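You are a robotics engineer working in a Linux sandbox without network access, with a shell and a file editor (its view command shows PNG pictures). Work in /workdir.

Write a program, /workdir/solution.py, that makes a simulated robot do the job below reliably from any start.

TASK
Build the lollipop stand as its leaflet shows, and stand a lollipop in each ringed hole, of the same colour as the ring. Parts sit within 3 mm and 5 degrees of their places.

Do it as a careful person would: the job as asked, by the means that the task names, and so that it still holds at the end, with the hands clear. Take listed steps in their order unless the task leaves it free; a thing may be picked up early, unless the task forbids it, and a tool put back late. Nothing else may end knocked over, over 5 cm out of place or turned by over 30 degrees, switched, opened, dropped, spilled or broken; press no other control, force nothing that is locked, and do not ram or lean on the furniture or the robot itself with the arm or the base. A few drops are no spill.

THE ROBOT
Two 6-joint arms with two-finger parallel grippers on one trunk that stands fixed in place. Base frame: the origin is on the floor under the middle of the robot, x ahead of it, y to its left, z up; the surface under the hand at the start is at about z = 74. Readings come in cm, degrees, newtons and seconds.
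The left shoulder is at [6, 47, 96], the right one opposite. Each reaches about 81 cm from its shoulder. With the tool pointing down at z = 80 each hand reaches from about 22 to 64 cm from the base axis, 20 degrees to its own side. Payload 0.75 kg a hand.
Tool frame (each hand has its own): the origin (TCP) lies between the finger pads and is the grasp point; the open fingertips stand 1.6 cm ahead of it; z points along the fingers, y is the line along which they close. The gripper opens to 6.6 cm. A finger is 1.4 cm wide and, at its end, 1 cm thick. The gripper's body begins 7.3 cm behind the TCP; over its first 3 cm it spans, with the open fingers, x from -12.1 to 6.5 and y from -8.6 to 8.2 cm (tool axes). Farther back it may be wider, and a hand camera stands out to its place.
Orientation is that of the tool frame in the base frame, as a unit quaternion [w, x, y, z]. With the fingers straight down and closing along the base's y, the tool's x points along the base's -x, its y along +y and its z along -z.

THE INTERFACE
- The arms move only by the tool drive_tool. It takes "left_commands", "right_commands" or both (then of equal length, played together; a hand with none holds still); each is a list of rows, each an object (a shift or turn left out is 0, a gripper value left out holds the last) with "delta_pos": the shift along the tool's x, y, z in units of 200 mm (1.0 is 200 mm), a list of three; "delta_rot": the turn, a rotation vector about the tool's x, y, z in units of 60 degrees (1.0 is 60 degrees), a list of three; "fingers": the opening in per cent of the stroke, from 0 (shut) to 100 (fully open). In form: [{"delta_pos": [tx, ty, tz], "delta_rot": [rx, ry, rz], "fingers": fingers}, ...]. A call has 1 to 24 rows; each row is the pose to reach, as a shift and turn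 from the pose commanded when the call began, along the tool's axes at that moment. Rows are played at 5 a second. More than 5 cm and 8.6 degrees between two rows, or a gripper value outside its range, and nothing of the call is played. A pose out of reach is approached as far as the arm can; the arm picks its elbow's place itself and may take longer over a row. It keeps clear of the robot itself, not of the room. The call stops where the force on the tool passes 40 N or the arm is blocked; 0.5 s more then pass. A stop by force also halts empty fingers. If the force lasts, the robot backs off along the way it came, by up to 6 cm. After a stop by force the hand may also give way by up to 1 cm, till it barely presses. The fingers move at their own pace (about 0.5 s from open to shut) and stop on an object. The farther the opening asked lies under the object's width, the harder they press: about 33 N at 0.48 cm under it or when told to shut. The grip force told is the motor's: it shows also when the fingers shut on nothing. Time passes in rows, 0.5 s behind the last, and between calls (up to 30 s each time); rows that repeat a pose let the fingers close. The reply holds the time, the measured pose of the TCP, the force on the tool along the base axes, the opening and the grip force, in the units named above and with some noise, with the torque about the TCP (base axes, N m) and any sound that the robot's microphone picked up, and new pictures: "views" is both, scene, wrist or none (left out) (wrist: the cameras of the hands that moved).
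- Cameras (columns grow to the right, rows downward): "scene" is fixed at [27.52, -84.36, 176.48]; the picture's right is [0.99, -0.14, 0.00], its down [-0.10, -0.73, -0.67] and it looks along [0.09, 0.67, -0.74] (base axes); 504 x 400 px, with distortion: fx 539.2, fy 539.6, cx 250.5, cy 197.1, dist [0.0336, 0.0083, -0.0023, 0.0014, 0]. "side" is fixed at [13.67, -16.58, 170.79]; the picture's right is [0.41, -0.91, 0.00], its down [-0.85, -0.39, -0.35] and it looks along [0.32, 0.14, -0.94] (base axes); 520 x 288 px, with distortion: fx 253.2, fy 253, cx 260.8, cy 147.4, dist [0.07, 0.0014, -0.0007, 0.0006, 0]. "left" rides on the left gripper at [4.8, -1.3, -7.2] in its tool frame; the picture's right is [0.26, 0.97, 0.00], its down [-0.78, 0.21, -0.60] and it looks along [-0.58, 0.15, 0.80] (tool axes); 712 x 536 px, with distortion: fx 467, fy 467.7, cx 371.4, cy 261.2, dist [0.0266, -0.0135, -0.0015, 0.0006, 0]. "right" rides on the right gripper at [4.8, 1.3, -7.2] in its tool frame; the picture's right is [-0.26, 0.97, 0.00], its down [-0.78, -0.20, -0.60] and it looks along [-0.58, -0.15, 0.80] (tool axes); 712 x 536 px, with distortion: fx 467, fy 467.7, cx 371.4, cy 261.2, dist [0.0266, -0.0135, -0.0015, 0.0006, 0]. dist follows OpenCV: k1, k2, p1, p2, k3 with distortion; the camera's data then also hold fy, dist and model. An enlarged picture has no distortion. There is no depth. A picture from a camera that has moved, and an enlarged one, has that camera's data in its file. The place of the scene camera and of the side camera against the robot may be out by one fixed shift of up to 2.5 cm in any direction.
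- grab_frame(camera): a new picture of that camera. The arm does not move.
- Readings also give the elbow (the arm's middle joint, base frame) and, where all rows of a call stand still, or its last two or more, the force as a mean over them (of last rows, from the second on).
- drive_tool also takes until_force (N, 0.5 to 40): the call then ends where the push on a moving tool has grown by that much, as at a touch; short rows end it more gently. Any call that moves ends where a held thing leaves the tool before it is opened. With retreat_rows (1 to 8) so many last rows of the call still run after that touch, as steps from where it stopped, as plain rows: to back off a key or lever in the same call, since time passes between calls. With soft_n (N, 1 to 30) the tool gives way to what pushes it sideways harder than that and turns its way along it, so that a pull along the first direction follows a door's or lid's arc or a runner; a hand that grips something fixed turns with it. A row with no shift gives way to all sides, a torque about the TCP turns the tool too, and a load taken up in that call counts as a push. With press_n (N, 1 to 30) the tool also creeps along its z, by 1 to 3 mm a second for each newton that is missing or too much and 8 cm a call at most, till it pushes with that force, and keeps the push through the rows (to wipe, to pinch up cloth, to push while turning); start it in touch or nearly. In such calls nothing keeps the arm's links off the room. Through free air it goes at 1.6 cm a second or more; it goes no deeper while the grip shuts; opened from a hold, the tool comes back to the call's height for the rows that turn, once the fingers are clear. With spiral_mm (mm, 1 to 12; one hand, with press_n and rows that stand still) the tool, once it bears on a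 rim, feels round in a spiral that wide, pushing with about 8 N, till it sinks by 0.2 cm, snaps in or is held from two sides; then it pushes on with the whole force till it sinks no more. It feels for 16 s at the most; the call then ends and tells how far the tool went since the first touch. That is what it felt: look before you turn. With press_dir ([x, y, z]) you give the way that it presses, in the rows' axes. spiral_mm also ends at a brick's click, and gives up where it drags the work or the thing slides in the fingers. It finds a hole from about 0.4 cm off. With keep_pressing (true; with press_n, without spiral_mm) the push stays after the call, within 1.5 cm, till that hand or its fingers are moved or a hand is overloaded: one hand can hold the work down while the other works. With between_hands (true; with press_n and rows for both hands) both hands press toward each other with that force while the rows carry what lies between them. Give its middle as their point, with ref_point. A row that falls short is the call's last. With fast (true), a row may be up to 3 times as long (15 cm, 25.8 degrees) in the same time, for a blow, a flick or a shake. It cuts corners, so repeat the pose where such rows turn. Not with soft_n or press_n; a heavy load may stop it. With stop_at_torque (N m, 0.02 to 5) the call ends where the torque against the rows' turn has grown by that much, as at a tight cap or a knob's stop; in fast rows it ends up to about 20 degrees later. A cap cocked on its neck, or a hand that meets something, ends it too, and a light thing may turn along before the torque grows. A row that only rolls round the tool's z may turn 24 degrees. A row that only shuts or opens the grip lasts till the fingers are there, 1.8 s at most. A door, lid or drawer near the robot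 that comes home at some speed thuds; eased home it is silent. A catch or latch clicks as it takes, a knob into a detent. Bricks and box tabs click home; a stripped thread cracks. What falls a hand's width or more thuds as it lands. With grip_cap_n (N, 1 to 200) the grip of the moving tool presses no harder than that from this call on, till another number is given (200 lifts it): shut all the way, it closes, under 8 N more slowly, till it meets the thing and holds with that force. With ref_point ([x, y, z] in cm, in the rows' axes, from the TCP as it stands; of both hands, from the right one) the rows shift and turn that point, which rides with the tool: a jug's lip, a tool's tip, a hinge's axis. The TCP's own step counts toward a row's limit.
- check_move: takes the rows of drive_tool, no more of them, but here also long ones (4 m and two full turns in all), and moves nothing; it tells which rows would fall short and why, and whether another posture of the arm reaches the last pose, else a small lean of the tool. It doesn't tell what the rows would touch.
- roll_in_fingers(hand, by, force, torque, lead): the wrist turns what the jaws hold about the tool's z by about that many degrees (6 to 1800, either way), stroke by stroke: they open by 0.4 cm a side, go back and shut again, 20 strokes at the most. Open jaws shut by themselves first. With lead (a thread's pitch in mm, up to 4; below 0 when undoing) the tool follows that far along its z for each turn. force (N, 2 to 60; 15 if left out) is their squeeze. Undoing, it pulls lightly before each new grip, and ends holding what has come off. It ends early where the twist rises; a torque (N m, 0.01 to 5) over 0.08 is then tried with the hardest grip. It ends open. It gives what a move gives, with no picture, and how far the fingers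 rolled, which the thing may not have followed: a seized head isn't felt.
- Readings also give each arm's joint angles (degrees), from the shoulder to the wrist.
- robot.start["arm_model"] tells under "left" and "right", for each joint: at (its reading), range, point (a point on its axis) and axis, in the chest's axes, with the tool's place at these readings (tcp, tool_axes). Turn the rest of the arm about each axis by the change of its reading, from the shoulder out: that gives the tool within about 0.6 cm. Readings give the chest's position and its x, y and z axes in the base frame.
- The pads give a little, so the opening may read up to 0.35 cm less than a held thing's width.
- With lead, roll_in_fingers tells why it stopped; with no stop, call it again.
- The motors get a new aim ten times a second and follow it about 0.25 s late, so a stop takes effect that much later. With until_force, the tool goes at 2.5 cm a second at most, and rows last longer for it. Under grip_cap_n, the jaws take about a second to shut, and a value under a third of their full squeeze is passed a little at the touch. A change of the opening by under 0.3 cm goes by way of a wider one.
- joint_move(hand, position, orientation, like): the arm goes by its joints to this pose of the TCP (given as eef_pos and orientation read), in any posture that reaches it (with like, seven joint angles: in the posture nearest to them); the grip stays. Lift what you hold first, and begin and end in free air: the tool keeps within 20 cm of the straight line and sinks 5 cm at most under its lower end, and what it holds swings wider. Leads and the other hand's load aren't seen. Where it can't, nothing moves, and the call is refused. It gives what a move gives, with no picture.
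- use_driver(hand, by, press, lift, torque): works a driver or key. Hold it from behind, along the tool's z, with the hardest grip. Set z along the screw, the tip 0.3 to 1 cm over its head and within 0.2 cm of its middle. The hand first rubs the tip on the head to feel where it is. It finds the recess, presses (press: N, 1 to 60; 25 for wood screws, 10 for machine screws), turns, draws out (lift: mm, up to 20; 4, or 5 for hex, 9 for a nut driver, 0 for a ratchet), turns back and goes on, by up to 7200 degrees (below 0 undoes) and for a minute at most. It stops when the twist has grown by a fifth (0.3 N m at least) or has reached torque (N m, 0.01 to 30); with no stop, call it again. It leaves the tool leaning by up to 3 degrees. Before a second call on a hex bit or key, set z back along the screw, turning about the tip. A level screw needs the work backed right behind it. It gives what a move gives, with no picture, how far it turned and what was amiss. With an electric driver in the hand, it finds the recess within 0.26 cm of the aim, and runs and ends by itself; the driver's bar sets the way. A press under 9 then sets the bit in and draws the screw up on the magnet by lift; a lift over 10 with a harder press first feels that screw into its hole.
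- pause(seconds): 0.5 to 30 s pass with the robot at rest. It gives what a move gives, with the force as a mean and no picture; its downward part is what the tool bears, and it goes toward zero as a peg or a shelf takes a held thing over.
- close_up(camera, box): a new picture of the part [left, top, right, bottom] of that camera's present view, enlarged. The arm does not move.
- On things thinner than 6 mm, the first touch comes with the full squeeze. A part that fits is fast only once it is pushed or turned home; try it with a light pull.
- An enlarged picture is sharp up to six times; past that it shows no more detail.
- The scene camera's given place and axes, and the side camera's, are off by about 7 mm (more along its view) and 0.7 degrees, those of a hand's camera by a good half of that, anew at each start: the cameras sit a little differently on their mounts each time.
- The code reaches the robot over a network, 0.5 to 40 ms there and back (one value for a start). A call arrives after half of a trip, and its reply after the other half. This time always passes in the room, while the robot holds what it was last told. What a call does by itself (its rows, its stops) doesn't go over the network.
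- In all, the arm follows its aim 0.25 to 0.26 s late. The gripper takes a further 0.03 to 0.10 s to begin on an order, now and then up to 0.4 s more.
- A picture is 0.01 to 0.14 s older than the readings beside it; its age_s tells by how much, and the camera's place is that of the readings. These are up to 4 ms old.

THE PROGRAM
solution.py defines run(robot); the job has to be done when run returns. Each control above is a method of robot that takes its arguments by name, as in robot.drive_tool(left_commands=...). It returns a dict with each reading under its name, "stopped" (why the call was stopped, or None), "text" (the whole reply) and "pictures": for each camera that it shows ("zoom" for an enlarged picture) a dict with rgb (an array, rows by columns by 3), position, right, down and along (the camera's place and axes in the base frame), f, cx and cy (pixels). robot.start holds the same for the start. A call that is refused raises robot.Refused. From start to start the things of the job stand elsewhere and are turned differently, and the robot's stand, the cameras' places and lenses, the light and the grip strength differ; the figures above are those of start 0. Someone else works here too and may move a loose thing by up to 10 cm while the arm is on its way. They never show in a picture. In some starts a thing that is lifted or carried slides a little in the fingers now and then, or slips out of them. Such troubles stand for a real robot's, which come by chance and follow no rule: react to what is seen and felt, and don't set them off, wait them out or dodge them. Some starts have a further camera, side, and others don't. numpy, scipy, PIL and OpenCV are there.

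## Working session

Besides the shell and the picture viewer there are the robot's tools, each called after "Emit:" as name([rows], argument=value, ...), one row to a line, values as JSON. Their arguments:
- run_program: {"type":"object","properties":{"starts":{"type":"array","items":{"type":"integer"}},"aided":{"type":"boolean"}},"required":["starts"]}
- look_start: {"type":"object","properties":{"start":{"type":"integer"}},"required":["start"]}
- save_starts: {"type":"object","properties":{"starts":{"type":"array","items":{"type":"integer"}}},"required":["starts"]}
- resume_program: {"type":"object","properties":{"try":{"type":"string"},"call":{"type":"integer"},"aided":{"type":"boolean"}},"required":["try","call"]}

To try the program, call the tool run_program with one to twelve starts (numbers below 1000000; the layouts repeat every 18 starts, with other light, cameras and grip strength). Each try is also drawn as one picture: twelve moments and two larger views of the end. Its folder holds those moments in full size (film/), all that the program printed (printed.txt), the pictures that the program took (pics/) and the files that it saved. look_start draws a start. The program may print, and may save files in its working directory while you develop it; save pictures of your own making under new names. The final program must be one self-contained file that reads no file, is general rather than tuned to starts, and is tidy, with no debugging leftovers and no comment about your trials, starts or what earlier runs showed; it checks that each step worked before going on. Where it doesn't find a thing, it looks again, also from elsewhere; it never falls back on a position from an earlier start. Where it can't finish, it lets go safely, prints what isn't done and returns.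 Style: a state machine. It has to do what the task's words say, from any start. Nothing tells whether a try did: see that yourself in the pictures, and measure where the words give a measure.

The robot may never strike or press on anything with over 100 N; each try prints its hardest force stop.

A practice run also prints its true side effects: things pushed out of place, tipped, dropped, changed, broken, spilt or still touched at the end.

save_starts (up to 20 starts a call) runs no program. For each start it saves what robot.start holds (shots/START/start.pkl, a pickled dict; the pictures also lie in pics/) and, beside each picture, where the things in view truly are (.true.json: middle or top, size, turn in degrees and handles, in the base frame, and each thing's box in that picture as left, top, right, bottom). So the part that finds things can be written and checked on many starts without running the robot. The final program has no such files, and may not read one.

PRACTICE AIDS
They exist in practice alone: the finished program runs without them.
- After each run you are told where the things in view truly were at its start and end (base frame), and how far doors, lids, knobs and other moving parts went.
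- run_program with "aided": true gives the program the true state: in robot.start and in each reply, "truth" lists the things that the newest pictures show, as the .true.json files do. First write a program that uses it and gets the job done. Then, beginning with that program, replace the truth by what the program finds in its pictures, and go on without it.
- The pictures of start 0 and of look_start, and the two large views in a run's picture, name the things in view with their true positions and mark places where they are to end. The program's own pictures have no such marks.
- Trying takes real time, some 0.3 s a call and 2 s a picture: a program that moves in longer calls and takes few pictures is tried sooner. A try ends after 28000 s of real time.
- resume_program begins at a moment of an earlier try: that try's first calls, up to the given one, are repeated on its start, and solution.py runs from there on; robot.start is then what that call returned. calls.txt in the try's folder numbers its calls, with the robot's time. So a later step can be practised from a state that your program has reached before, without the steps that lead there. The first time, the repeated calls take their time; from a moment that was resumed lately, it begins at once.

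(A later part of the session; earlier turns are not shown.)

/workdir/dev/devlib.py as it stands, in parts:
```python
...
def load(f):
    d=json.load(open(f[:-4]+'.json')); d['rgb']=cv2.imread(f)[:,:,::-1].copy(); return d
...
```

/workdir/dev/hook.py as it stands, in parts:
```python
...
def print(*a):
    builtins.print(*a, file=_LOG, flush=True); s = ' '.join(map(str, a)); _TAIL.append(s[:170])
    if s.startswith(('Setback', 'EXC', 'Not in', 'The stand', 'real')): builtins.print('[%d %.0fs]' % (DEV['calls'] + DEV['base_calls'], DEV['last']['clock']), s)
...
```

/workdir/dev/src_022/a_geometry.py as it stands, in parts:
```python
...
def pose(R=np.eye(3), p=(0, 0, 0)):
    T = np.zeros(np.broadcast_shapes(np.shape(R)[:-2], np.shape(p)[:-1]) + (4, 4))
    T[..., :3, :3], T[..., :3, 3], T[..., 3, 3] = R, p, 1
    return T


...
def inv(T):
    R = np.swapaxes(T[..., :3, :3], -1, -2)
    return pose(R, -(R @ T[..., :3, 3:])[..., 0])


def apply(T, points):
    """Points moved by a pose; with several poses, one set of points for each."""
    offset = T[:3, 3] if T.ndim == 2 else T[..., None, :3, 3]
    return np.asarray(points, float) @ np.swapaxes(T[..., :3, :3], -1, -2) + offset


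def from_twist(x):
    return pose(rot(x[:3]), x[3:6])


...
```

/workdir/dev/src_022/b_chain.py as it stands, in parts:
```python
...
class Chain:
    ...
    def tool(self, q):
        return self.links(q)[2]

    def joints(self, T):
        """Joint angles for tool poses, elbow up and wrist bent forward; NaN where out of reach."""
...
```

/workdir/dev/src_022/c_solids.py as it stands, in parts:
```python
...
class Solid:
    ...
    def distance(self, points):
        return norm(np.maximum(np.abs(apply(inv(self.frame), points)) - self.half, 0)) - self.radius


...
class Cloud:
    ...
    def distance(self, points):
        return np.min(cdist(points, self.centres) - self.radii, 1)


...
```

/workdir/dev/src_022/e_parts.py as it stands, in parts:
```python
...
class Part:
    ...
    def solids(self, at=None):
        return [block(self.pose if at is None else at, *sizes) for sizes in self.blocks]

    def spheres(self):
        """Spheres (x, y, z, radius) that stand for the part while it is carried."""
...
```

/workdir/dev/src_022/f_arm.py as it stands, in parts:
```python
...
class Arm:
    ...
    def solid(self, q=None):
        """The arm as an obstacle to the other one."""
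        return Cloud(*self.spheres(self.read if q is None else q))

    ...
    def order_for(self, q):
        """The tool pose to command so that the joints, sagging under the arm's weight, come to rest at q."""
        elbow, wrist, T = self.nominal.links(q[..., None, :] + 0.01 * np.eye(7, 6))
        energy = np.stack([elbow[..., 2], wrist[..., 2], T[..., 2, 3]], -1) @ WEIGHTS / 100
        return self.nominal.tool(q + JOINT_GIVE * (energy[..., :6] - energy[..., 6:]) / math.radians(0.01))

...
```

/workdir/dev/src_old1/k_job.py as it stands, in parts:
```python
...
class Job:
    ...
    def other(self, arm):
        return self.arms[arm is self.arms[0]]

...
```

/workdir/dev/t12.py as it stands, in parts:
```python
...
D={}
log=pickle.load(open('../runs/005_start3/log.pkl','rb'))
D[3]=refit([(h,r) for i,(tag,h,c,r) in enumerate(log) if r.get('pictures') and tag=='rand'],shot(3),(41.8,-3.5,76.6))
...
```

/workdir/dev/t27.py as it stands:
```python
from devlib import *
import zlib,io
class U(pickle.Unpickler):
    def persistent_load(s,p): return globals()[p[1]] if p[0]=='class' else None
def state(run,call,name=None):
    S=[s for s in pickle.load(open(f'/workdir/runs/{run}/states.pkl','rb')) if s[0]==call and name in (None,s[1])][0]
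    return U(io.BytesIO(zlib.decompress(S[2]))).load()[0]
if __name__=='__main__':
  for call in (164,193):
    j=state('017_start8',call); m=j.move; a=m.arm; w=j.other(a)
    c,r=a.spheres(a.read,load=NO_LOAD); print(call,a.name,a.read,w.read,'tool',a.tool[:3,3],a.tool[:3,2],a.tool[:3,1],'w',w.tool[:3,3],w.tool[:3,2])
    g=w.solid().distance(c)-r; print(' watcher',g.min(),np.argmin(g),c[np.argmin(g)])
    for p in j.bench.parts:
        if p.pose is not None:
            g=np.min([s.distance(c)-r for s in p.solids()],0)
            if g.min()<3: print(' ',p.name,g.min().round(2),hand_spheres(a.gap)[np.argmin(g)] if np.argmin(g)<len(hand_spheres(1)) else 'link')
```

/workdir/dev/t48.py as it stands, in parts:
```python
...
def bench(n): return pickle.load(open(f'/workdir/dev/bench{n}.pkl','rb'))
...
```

View /workdir/v/m.png

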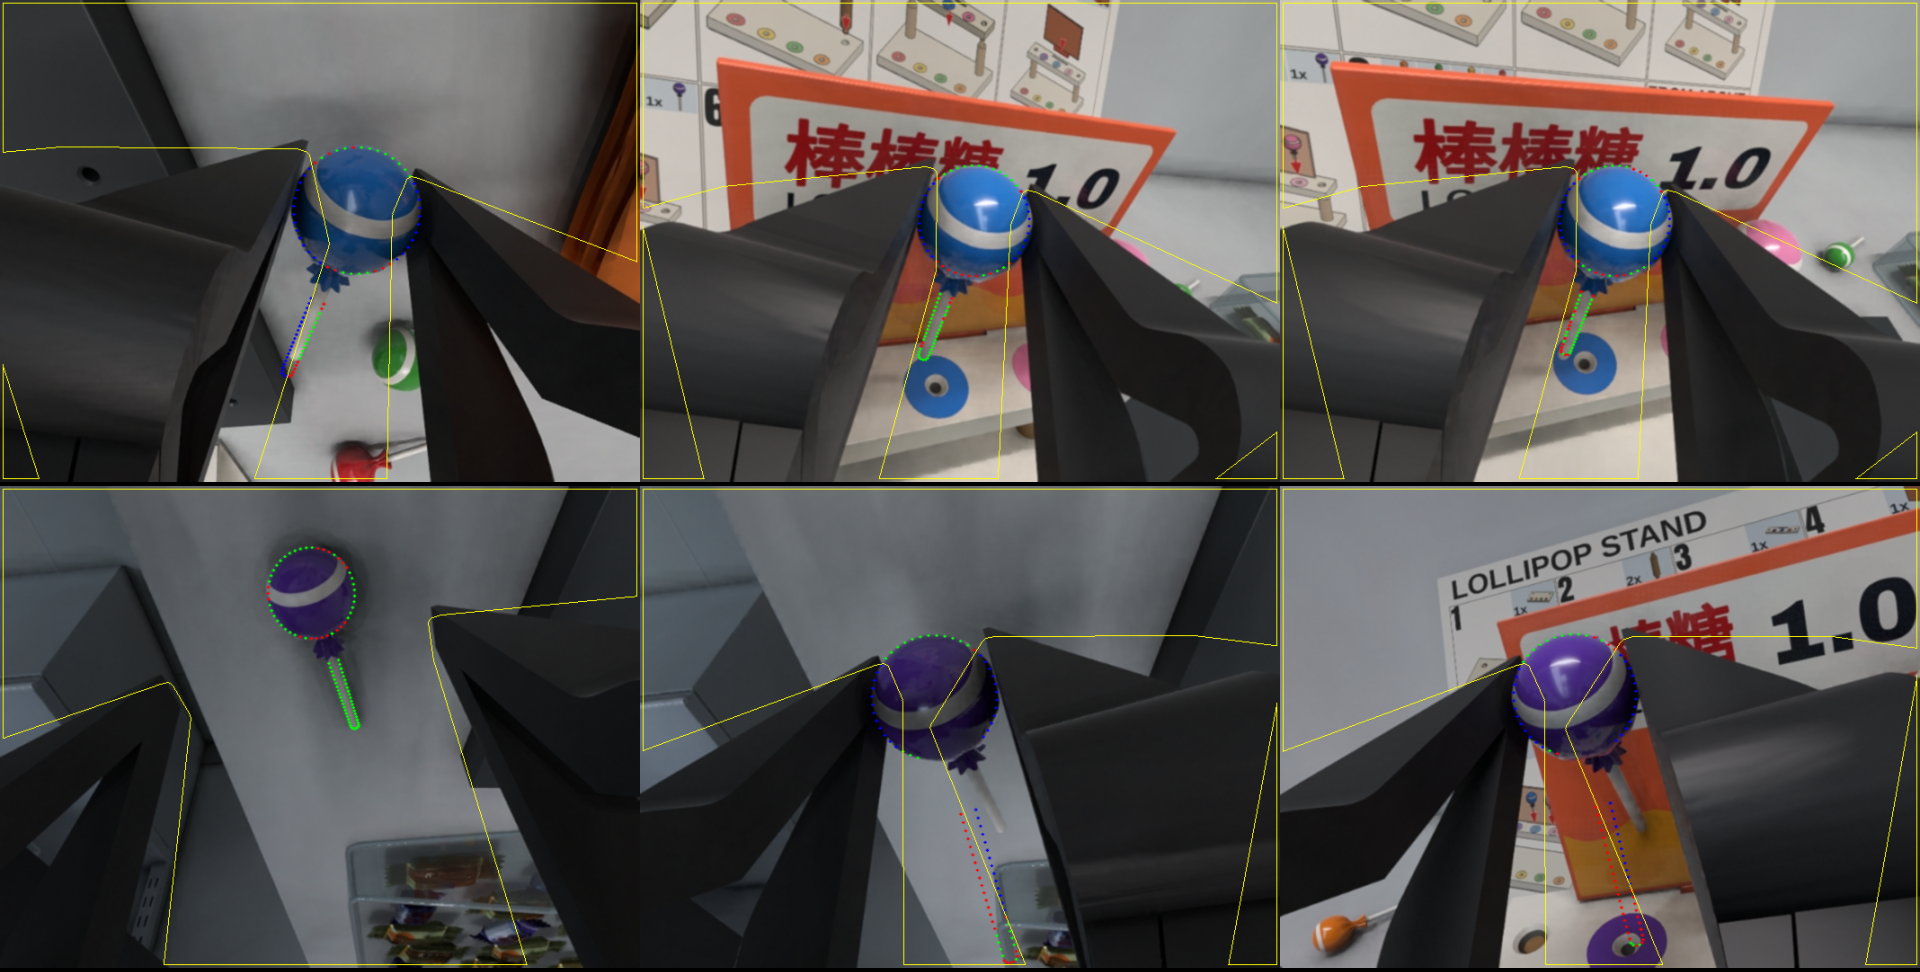

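```bash
cd /workdir/dev; grep -H "home? sign" ../runs/02[12]*/log.txt | sed 's/..\/runs\///; s/.log.txt://' ; cat > t58.py <<'E'
from t27 import *
def what(r,c0,c,name=None):
    L={x[0]:x for x in pickle.load(open(f'/workdir/runs/{r}/log.pkl','rb'))}; j=state(r,c0,name); n,cmd,read=L[c][3]['cmd']; a=j.arms[n=='left']
    cs,rs=a.spheres(read); print(r,c,'tool',a.chain.tool(read)[:3,3],a.chain.tool(read)[:3,2])
    for p in j.bench.parts:
        if p.pose is not None:
            g=np.min([s.distance(cs)-rs for s in p.solids()],0)
            if g.min()<1.5: print('  ',p.name,g.min().round(2),'sphere',np.argmin(g),apply(inv(a.chain.tool(read)),cs[np.argmin(g)]),'in part',apply(inv(p.pose),cs[np.argmin(g)]))
    for s in j.bench.clutter+[a.other.solid()]:
        g=s.distance(cs)-rs
        if g.min()<1.5: print('  ',type(s).__name__,g.min())
    return j,a,L
j,a,L=what('022_start56',112,113); m=j.move; print('goal',(m.part.pose@inv(m.held))[:3,3],'shelf',m.part.pose[:3,3],'opening',m.hold.opening)
rows=L[113][2]['right_commands']; X=[from_twist(np.r_[np.array(w['delta_rot'])*60,np.array(w['delta_pos'])*20]) for w in rows]
T0=a.order_for(a.command)
for x in X:
    q=a.nominal.joints(T0@x); q=q+(q-a.nominal.joints(a.order_for(q))); print('   ',q,(m.held@inv(m.part.pose)@a.chain.tool(q))[:3,3])
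what('022_start56',208,209)
E
python3 t58.py
```

```text
021_start55     home? sign [-0.06 -0.07 -0.07 -0.02 -0.07 -0.06] 0.3254004817942846
021_start57     home? sign [-0.12 -0.11 -0.   -0.07 -0.11 -0.04] 2.0865694272548128
021_start62     home? sign [-0.18 -0.04  0.04 -0.44 -0.05  0.09] 4.109340310329873
021_start62     home? sign [0.06 0.01 0.29 0.05 0.01 0.39] 2.827590131615514
021_start70     home? sign [-0.03 -0.02  0.03 -0.04 -0.02  0.05] 1.8261176671721322
022_start56     home? sign [-0.11  0.19 -0.02 -0.16  0.19  0.03] 0.6125627058528054
022_start56     home? sign [-0.09  0.13  0.06 -0.11  0.13  0.07] 2.9520827373977907
022_start59     home? sign [-0.03  0.07 -0.14 -0.06  0.07 -0.11] 1.5697773214692505
022_start59     home? sign [-0.03  0.06 -0.05 -0.02  0.06 -0.07] 0.28424102694740994
022_start59     home? sign [ 0.17  0.05 -0.33  0.15  0.05 -0.33] 2.949945575028539
022_start73     home? sign [-0.11  0.19  0.01 -0.16  0.19  0.06] 0.4566949082243919
022_start73     home? sign [-0.06 -0.14 -0.11 -0.08 -0.14 -0.1 ] 0.83126085883676
022_start73     home? sign [-0.12 -0.   -0.03 -0.11 -0.   -0.04] 4.356110137252099
022_start75     home? sign [-0.11 -0.06 -0.1  -0.14 -0.06 -0.08] 2.300000355941815
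022_start75     home? sign [-0.13 -0.05  0.05  0.   -0.05  0.04] 0.4520238547336759
022_start75     home? sign [-0.07 -0.03 -0.01 -0.07 -0.03 -0.02] 4.2584171829234725
022_start80     home? sign [-0.1   0.16  0.01 -0.15  0.16  0.04] 0.22925008064539865
022_start80     home? sign [-0.05  0.06  0.03 -0.07  0.06  0.04] 1.5099510575336799
022_start80     home? sign [-0.22  0.14  0.03 -0.22  0.14  0.03] 3.1612607521761085
022_start88     home? sign [-0.1   0.02 -0.12 -0.13  0.02 -0.1 ] 1.1053724086828283
022_start88     home? sign [-0.01  0.03 -0.04  0.01  0.03 -0.03] 0.7352786897819928
022_start56 113 tool [ 34.79 -13.83  77.6 ] [ 0.01 -0.31 -0.95]
   shelf 0.97 sphere 0 [-0.25 -3.78  1.1 ] in part [-3.73 -1.25  0.63]
goal [ 34.86 -14.91  75.9 ] shelf [ 34.85 -15.13  75.84] opening 6.4
    [ 53.81  41.47  81.91 -10.72  74.8  -29.46] [-0.4   0.28 -3.56]
    [ 53.81  41.47  81.91 -10.72  74.8  -29.46] [-0.4   0.28 -3.56]
    [ 53.81  41.47  81.91 -10.72  74.8  -29.46] [-0.4   0.28 -3.56]
    [ 53.27  42.7   83.27 -11.31  72.89 -28.92] [-0.15  0.16 -1.82]
    [ 52.86  43.63  84.29 -11.74  71.45 -28.5 ] [ 0.07  0.1  -0.52]
    [ 52.59  44.24  84.97 -12.04  70.49 -28.23] [0.23 0.08 0.35]
    [ 52.45  44.55  85.31 -12.18  70.01 -28.09] [0.31 0.07 0.78]
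022_start56 209 tool [48.7  -7.17 97.25] [ 0.94 -0.34 -0.08]
   sign 1.22 sphere 0 [-0.25 -1.8   1.1 ] in part [-1.76  2.27 11.14]
```

```bash
cd /workdir; ls; wc -l src/*; ls dev; ls runs | tail -5
```

```text
__pycache__
dev
pics
runs
shots
solution.py
src
start0
v
   132 src/a_geometry.py
    48 src/b_chain.py
    70 src/c_solids.py
   262 src/d_vision.py
   308 src/e_parts.py
   277 src/f_arm.py
   242 src/g_finding.py
   354 src/h_plan.py
   511 src/k_job.py
  2204 total
_resume.py
bench0.pkl
bench1.pkl
bench10.pkl
bench11.pkl
bench12.pkl
bench13.pkl
bench16.pkl
bench17.pkl
bench2.pkl
bench3.pkl
bench4.pkl
bench5.pkl
bench6.pkl
bench7.pkl
bench8.pkl
bench9.pkl
build.sh
cal.pkl
cam.py
common.py
devlib.py
e1.pkl
e1.py
e2.pkl
e2.py
e3.py
e4.py
e5.py
e6.py
fix1.py
fv.py
hook.py
kin.py
last.py
map_010_start0.pkl
map_010_start10.pkl
map_011_start1.pkl
map_011_start13.pkl
map_011_start17.pkl
map_011_start2.pkl
map_011_start3.pkl
map_011_start4.pkl
map_011_start6.pkl
map_011_start7.pkl
mont.py
resume.py
src_022
src_old1
stop1.py
stop2.py
stop_survey.py
sub.py
t1.py
t10.py
t11.py
t12.py
t13.py
t14.py
t15.py
t16.py
t17.py
t18.py
t19.py
t2.py
t20.py
t21.py
t22.py
t23.py
t24.py
t25.py
t26.py
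t27.py
t28.py
t29.py
t3.py
t30.py
t31.py
t32.py
t33.py
t34.py
t35.py
t36.py
t37.py
t38.py
t39.py
t4.py
t40.py
t41.py
t42.py
t43.py
t44.py
t45.py
t46.py
t47.py
t48.py
t49.py
t5.py
t50.py
t51.py
t52.py
t53.py
t54.py
t55.py
t56.py
t57.py
t58.py
t6.py
t7.py
t8.py
t9.py
world.py
022_start59
022_start73
022_start75
022_start80
022_start88
```

```bash
cd /workdir; cat src/d_vision.py
```

```text
# ---------------------------------------------------------------- pictures

# hue, hue tolerance, and least and most saturation of each colour
TINTS = {
    'red': (-2, 15, 0.36, 2), 'orange': (25, 13, 0.44, 2), 'yellow': (49, 14, 0.36, 2),
    'green': (120, 40, 0.18, 2), 'blue': (210, 24, 0.28, 2), 'purple': (263, 26, 0.24, 2),
    'pink': (-28, 18, 0.16, 2), 'brown': (18, 14, 0.22, 0.48), 'wood': (28, 16, 0.22, 0.62),
    'print': (22, 32, 0.40, 2),
}


def hue_saturation(rgb):
    a = rgb[..., 0] - (rgb[..., 1] + rgb[..., 2]) / 2
    b = (rgb[..., 1] - rgb[..., 2]) * 0.866
    return np.degrees(np.arctan2(b, a)), np.hypot(a, b) / (rgb.max(-1) + 12)


def likeness(hue, saturation, colour):
    """How much pixels look like a colour, from 0 to 1."""
    middle, tolerance, least, most = TINTS[colour]
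    by_hue = np.clip(2.5 - 2 * np.abs(wrap(hue - middle)) / tolerance, 0, 1)
    return by_hue * np.clip(0.5 + np.minimum(1.5 * (saturation / least - 1), 8 * (most - saturation)), 0, 1)


def white_balance(rgb):
    """Channel gains that turn the bright, nearly colourless parts of a picture grey."""
    pixels = np.asarray(rgb, np.float32)[::4, ::4].reshape(-1, 3)
    level = pixels.mean(1)
    pixels = pixels[(level > 0.6 * np.percentile(level, 90)) & (pixels.max(1) < 250)]
    gains = np.ones(3, np.float32)
    for limit in (0.3, 0.15, 0.1):
        grey = pixels[hue_saturation(pixels * gains)[1] < limit]
        if len(grey) > 50:
            gains = np.median(grey.mean(1, keepdims=True) / (grey + 1), axis=0).astype(np.float32)
    return gains / gains.mean()


def told_pose(picture):
    axes = np.column_stack([picture['right'], picture['down'], picture['along']])
    return pose(Rotation.from_matrix(axes).as_matrix(), picture['position'])


def finger_corners(side, gap):
    """Corners of one finger's hull in the tool frame."""
    sections = ((1.6, 0.5, 0.0, 0.2), (-3.6, 2.5, 0.45, 2.45), (-4.8, 3.0, 0.0, 2.5))
    return np.array([(sx * half, side * (gap / 2 + y), z)
                     for z, half, *ys in sections for y in ys for sx in (-1, 1)])


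class View:
    """A picture with its lens and the camera's pose; a hand's view also knows where its fingers are."""

    def __init__(self, picture, at, gains=None, mount=None, gap=None):
        gains = white_balance(picture['rgb']) if gains is None else gains
        self.rgb = cv2.GaussianBlur(np.asarray(picture['rgb'], np.float32) * gains, (0, 0), 0.7)
        self.height, self.width = self.rgb.shape[:2]
        self.focal = np.array([picture['f'], picture.get('fy', picture['f'])])
        self.centre = np.array([picture['cx'], picture['cy']])
        self.dist = np.asarray(picture.get('dist', np.zeros(5)), float)
        self.at, self.mount, self.gap = at, mount, gap
        self.arm = self.joints = self.tint = None
        self.clear = np.zeros((self.height, self.width), np.uint8)
        self.clear[3:-3, 3:-3] = 1
        if mount is not None:
            for side in (-1, 1):
                self.hide(self.pixels(apply(inv(mount), finger_corners(side, gap))), 4)

    def hide(self, pixels, margin):
        hull = cv2.convexHull(np.round(pixels).astype(np.int32))
        cv2.fillConvexPoly(self.clear, hull, 0)
        cv2.polylines(self.clear, [hull], True, 0, 2 * margin)

    def pixels(self, points):
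        """Projects points given in the camera's frame."""
        xy = np.clip(points[..., :2] / np.maximum(points[..., 2:], 0.2), -6, 6)
        x, y = xy[..., 0], xy[..., 1]
        k1, k2, p1, p2, k3 = self.dist
        r2 = np.minimum(x * x + y * y, 1.5)
        radial = 1 + r2 * (k1 + r2 * (k2 + r2 * k3))
        u = x * radial + 2 * p1 * x * y + p2 * (r2 + 2 * x * x)
        v = y * radial + 2 * p2 * x * y + p1 * (r2 + 2 * y * y)
        return np.stack([u, v], -1) * self.focal + self.centre

    def local(self, T):
        return inv(self.at) @ T

    def in_frame(self, frame):
        view = copy.copy(self)
        view.at = inv(frame) @ self.at
        return view

    def project(self, points):
        return self.pixels(apply(inv(self.at), points))

    def rays(self, pixels):
        K = np.array([[self.focal[0], 0, self.centre[0]], [0, self.focal[1], self.centre[1]], [0, 0, 1]])
        xy = cv2.undistortPoints(np.asarray(pixels, float).reshape(-1, 1, 2), K, self.dist).reshape(-1, 2)
        rays = np.column_stack([xy, np.ones(len(xy))]) @ self.at[:3, :3].T
        return (rays / np.linalg.norm(rays, axis=1, keepdims=True)).reshape(np.shape(pixels)[:-1] + (3,))

    def on_level(self, pixels, z):
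        """Where the pixels' rays meet the level plane at height z."""
        rays, eye = self.rays(pixels), self.at[:3, 3]
        return eye + rays * ((z - eye[2]) / np.minimum(rays[..., 2:], -0.02))

    def sample(self, pixels):
        """Colours at the pixels, and whether each is in plain view."""
        shape = pixels.shape[:-1]
        grid = pixels.reshape(shape[0], -1, 2).astype(np.float32)
        colours = cv2.remap(self.rgb, grid, None, cv2.INTER_LINEAR, borderMode=cv2.BORDER_REPLICATE)
        seen = cv2.remap(self.clear, grid, None, cv2.INTER_NEAREST)
        return colours.reshape(shape + (3,)), seen.reshape(shape) > 0

    def colours_at(self, points):
        """Colours of points in the room, and whether each is in plain view."""
        local = apply(inv(self.at), points)
        colours, seen = self.sample(self.pixels(local))
        return colours, seen & (local[..., 2] > 1)

    def shows(self, points, slant=90):
        return self.colours_at(points)[1] & (angle_between(self.at[:3, 3] - points, UP) < slant)

    def mask(self, colour):
        """The pixels of a colour, in a picture of half the size."""
        if self.tint is None:
            self.tint = hue_saturation(self.rgb[::2, ::2])
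        return ((likeness(*self.tint, colour) > 0.5) & (self.clear[::2, ::2] > 0)).astype(np.uint8)


# ---------------------------------------------------------------- fitting outlines to pictures

@dataclass
class Edge:
    """Points along a part of a thing's outline; the cue tells how its inner side looks."""
    name: str
    cue: str
    points: np.ndarray
    along: np.ndarray
    outward: np.ndarray

    def without(self, dropped):
        return Edge(self.name, self.cue, self.points[~dropped], self.along[~dropped], self.outward[~dropped])


def line_edge(name, cue, a, b, outward, count):
    a, b = np.asarray(a, float), np.asarray(b, float)
    points = a + (np.arange(count)[:, None] + 0.5) / count * (b - a)
    return Edge(name, cue, points, np.tile(unit(b - a), (count, 1)), np.tile(outward, (count, 1)))


def arc_edge(name, cue, centre, radius, count, axes=np.eye(3), span=(0, 360)):
    angles = np.radians(span[0] + (np.arange(count)[:, None] + 0.5) / count * (span[1] - span[0]))
    radial = np.cos(angles) * axes[:, 0] + np.sin(angles) * axes[:, 1]
    return Edge(name, cue, centre + radius * radial, np.cross(axes[:, 2], radial), radial)


def stands_out(inner, outer, cue):
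    """How well two colours suit the two sides of an edge, up to 1. A 'plain' thing may be lighter or darker."""
    if cue in TINTS:
        return likeness(*hue_saturation(inner), cue) - likeness(*hue_saturation(outer), cue)
    ratios = np.log((inner + 25) / (outer + 25))
    if cue == 'light':
        return np.minimum(4 * ratios.mean(-1), 1)
    plain = np.clip(3 - 10 * hue_saturation(inner)[1], 0, 1) * np.clip(inner.mean(-1) / 25 - 2, 0, 1)
    return plain * np.minimum(np.maximum(7 * ratios.max(-1), -4 * ratios.min(-1)), 1)


def seek_edge(view, T, edge, reach):
    """Looks for an edge across its projection: pixels found, their normals, and which were seen and found."""
    points = apply(T, edge.points)
    pixels = view.pixels(points)
    along = view.pixels(points + 0.01 * edge.along @ T[:3, :3].T) - pixels
    outward = view.pixels(points + 0.01 * edge.outward @ T[:3, :3].T) - pixels
    normals = along[:, ::-1] * [1, -1] / (np.linalg.norm(along, axis=1, keepdims=True) + 1e-9)
    normals *= np.where(np.sum(normals * outward, 1) < 0, -1, 1)[:, None]
    steps = np.arange(-round(2 * reach) - 6, round(2 * reach) + 7) / 2
    colours, clear = view.sample(pixels[:, None] + steps[:, None] * normals[:, None])
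    offsets = steps[6:-6]
    drop = stands_out(colours[:, 3:-9], colours[:, 9:-3], edge.cue) * (clear[:, 3:-9] & clear[:, 9:-3])
    best = np.argmax(drop * (1 - 0.4 * (offsets / reach) ** 2), 1)
    rows = np.arange(len(best))
    contrast = np.linalg.norm(colours[:, 2:] - colours[:, :-2], axis=2)
    near = best[:, None] + 5 + np.arange(-3, 4)
    peak = near[rows, np.argmax(contrast[rows[:, None], near], 1)]
    a, b, c = (contrast[rows, peak + k] for k in (-1, 0, 1))
    offset = steps[peak + 1] + 0.5 * np.clip(0.5 * (a - c) / np.minimum(a - 2 * b + c, -1e-6), -1, 1)
    seen = clear[:, len(steps) // 2] & (points[:, 2] > 1)
    return pixels + offset[:, None] * normals, normals, seen, seen & (drop[rows, best] > 0.22)


@dataclass
class Fit:
    """A fitted pose, its information matrix and, for each named edge, the points in all, seen and matched."""
    pose: np.ndarray
    information: np.ndarray
    counts: dict

    def total(self, names):
        rows = [row for name, row in self.counts.items() if not names or name in names]
        return np.sum(rows, axis=0) if rows else np.zeros(3)

    def seen(self, *names):
        return int(self.total(names)[1])

    def matched(self, *names):
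        return int(self.total(names)[2])

    def share(self, *names):
        return self.matched(*names) / max(self.seen(*names), 1)


NOT_FOUND = Fit(None, None, {})


def doubt(turn, move, about=np.eye(4)):
    """The covariance of a pose that may be out by `turn` and `move` in a frame that is given relative to it."""
    R, p = about[:3, :3], about[:3, 3]
    spreads = np.block([[R, np.zeros((3, 3))], [np.radians(np.cross(p, R.T).T), R]])
    spreads = spreads * np.r_[np.broadcast_to(turn, 3), np.broadcast_to(move, 3)]
    return spreads @ spreads.T


def fit_outline(outline, views, guess, covariance, reaches, slack=2.0, start=None):
    """Moves a thing from a guessed pose, as far as its covariance allows, onto its edges in the views.

    outline(eye) lists its edges as seen from a point; reaches are the search widths in pixels, round by round.
    """
    prior = np.linalg.inv(covariance)
    T, information, counts = guess if start is None else start, prior, {}
    for reach in reaches:
        finds = []
        for view in views:
            local = view.local(T)
            edges = [edge for edge in outline(inv(local)[:3, 3]) if len(edge.points)]
            if edges:
                names = np.concatenate([[edge.name] * len(edge.points) for edge in edges])
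                points = np.concatenate([edge.points for edge in edges])
                sought = map(np.concatenate, zip(*(seek_edge(view, local, edge, reach) for edge in edges)))
                finds.append((view, names, points, *sought))
        scale = max(0.5 * slack, reach / 4)
        for _ in range(4):
            information, tallies = prior.copy(), []
            pull = -prior @ to_twist(inv(guess) @ T)
            for view, names, points, pixels, normals, seen, found in finds:
                local = view.local(T)
                P = apply(local, points)
                miss = np.sum((view.pixels(P) - pixels) * normals, 1)
                n = normals * view.focal / P[:, 2:]
                n = np.column_stack([n, -np.sum(n * P[:, :2], 1) / P[:, 2]]) @ local[:3, :3]
                J = np.column_stack([np.radians(np.cross(points, n)), n])
                weights = found * 0.25 / (scale ** 2 + miss ** 2)
                information += J.T @ (J * weights[:, None])
                pull -= J.T @ (weights * miss)
                tallies.append((names, np.column_stack([np.ones(len(miss)), seen, found & (np.abs(miss) < slack)])))
            T = T @ from_twist(np.linalg.solve(information, pull))
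        counts = {}
        for names, tally in tallies:
            for name in set(names):
                counts[name] = counts.get(name, 0) + tally[names == name].sum(0)
    return Fit(T, information, counts)
```

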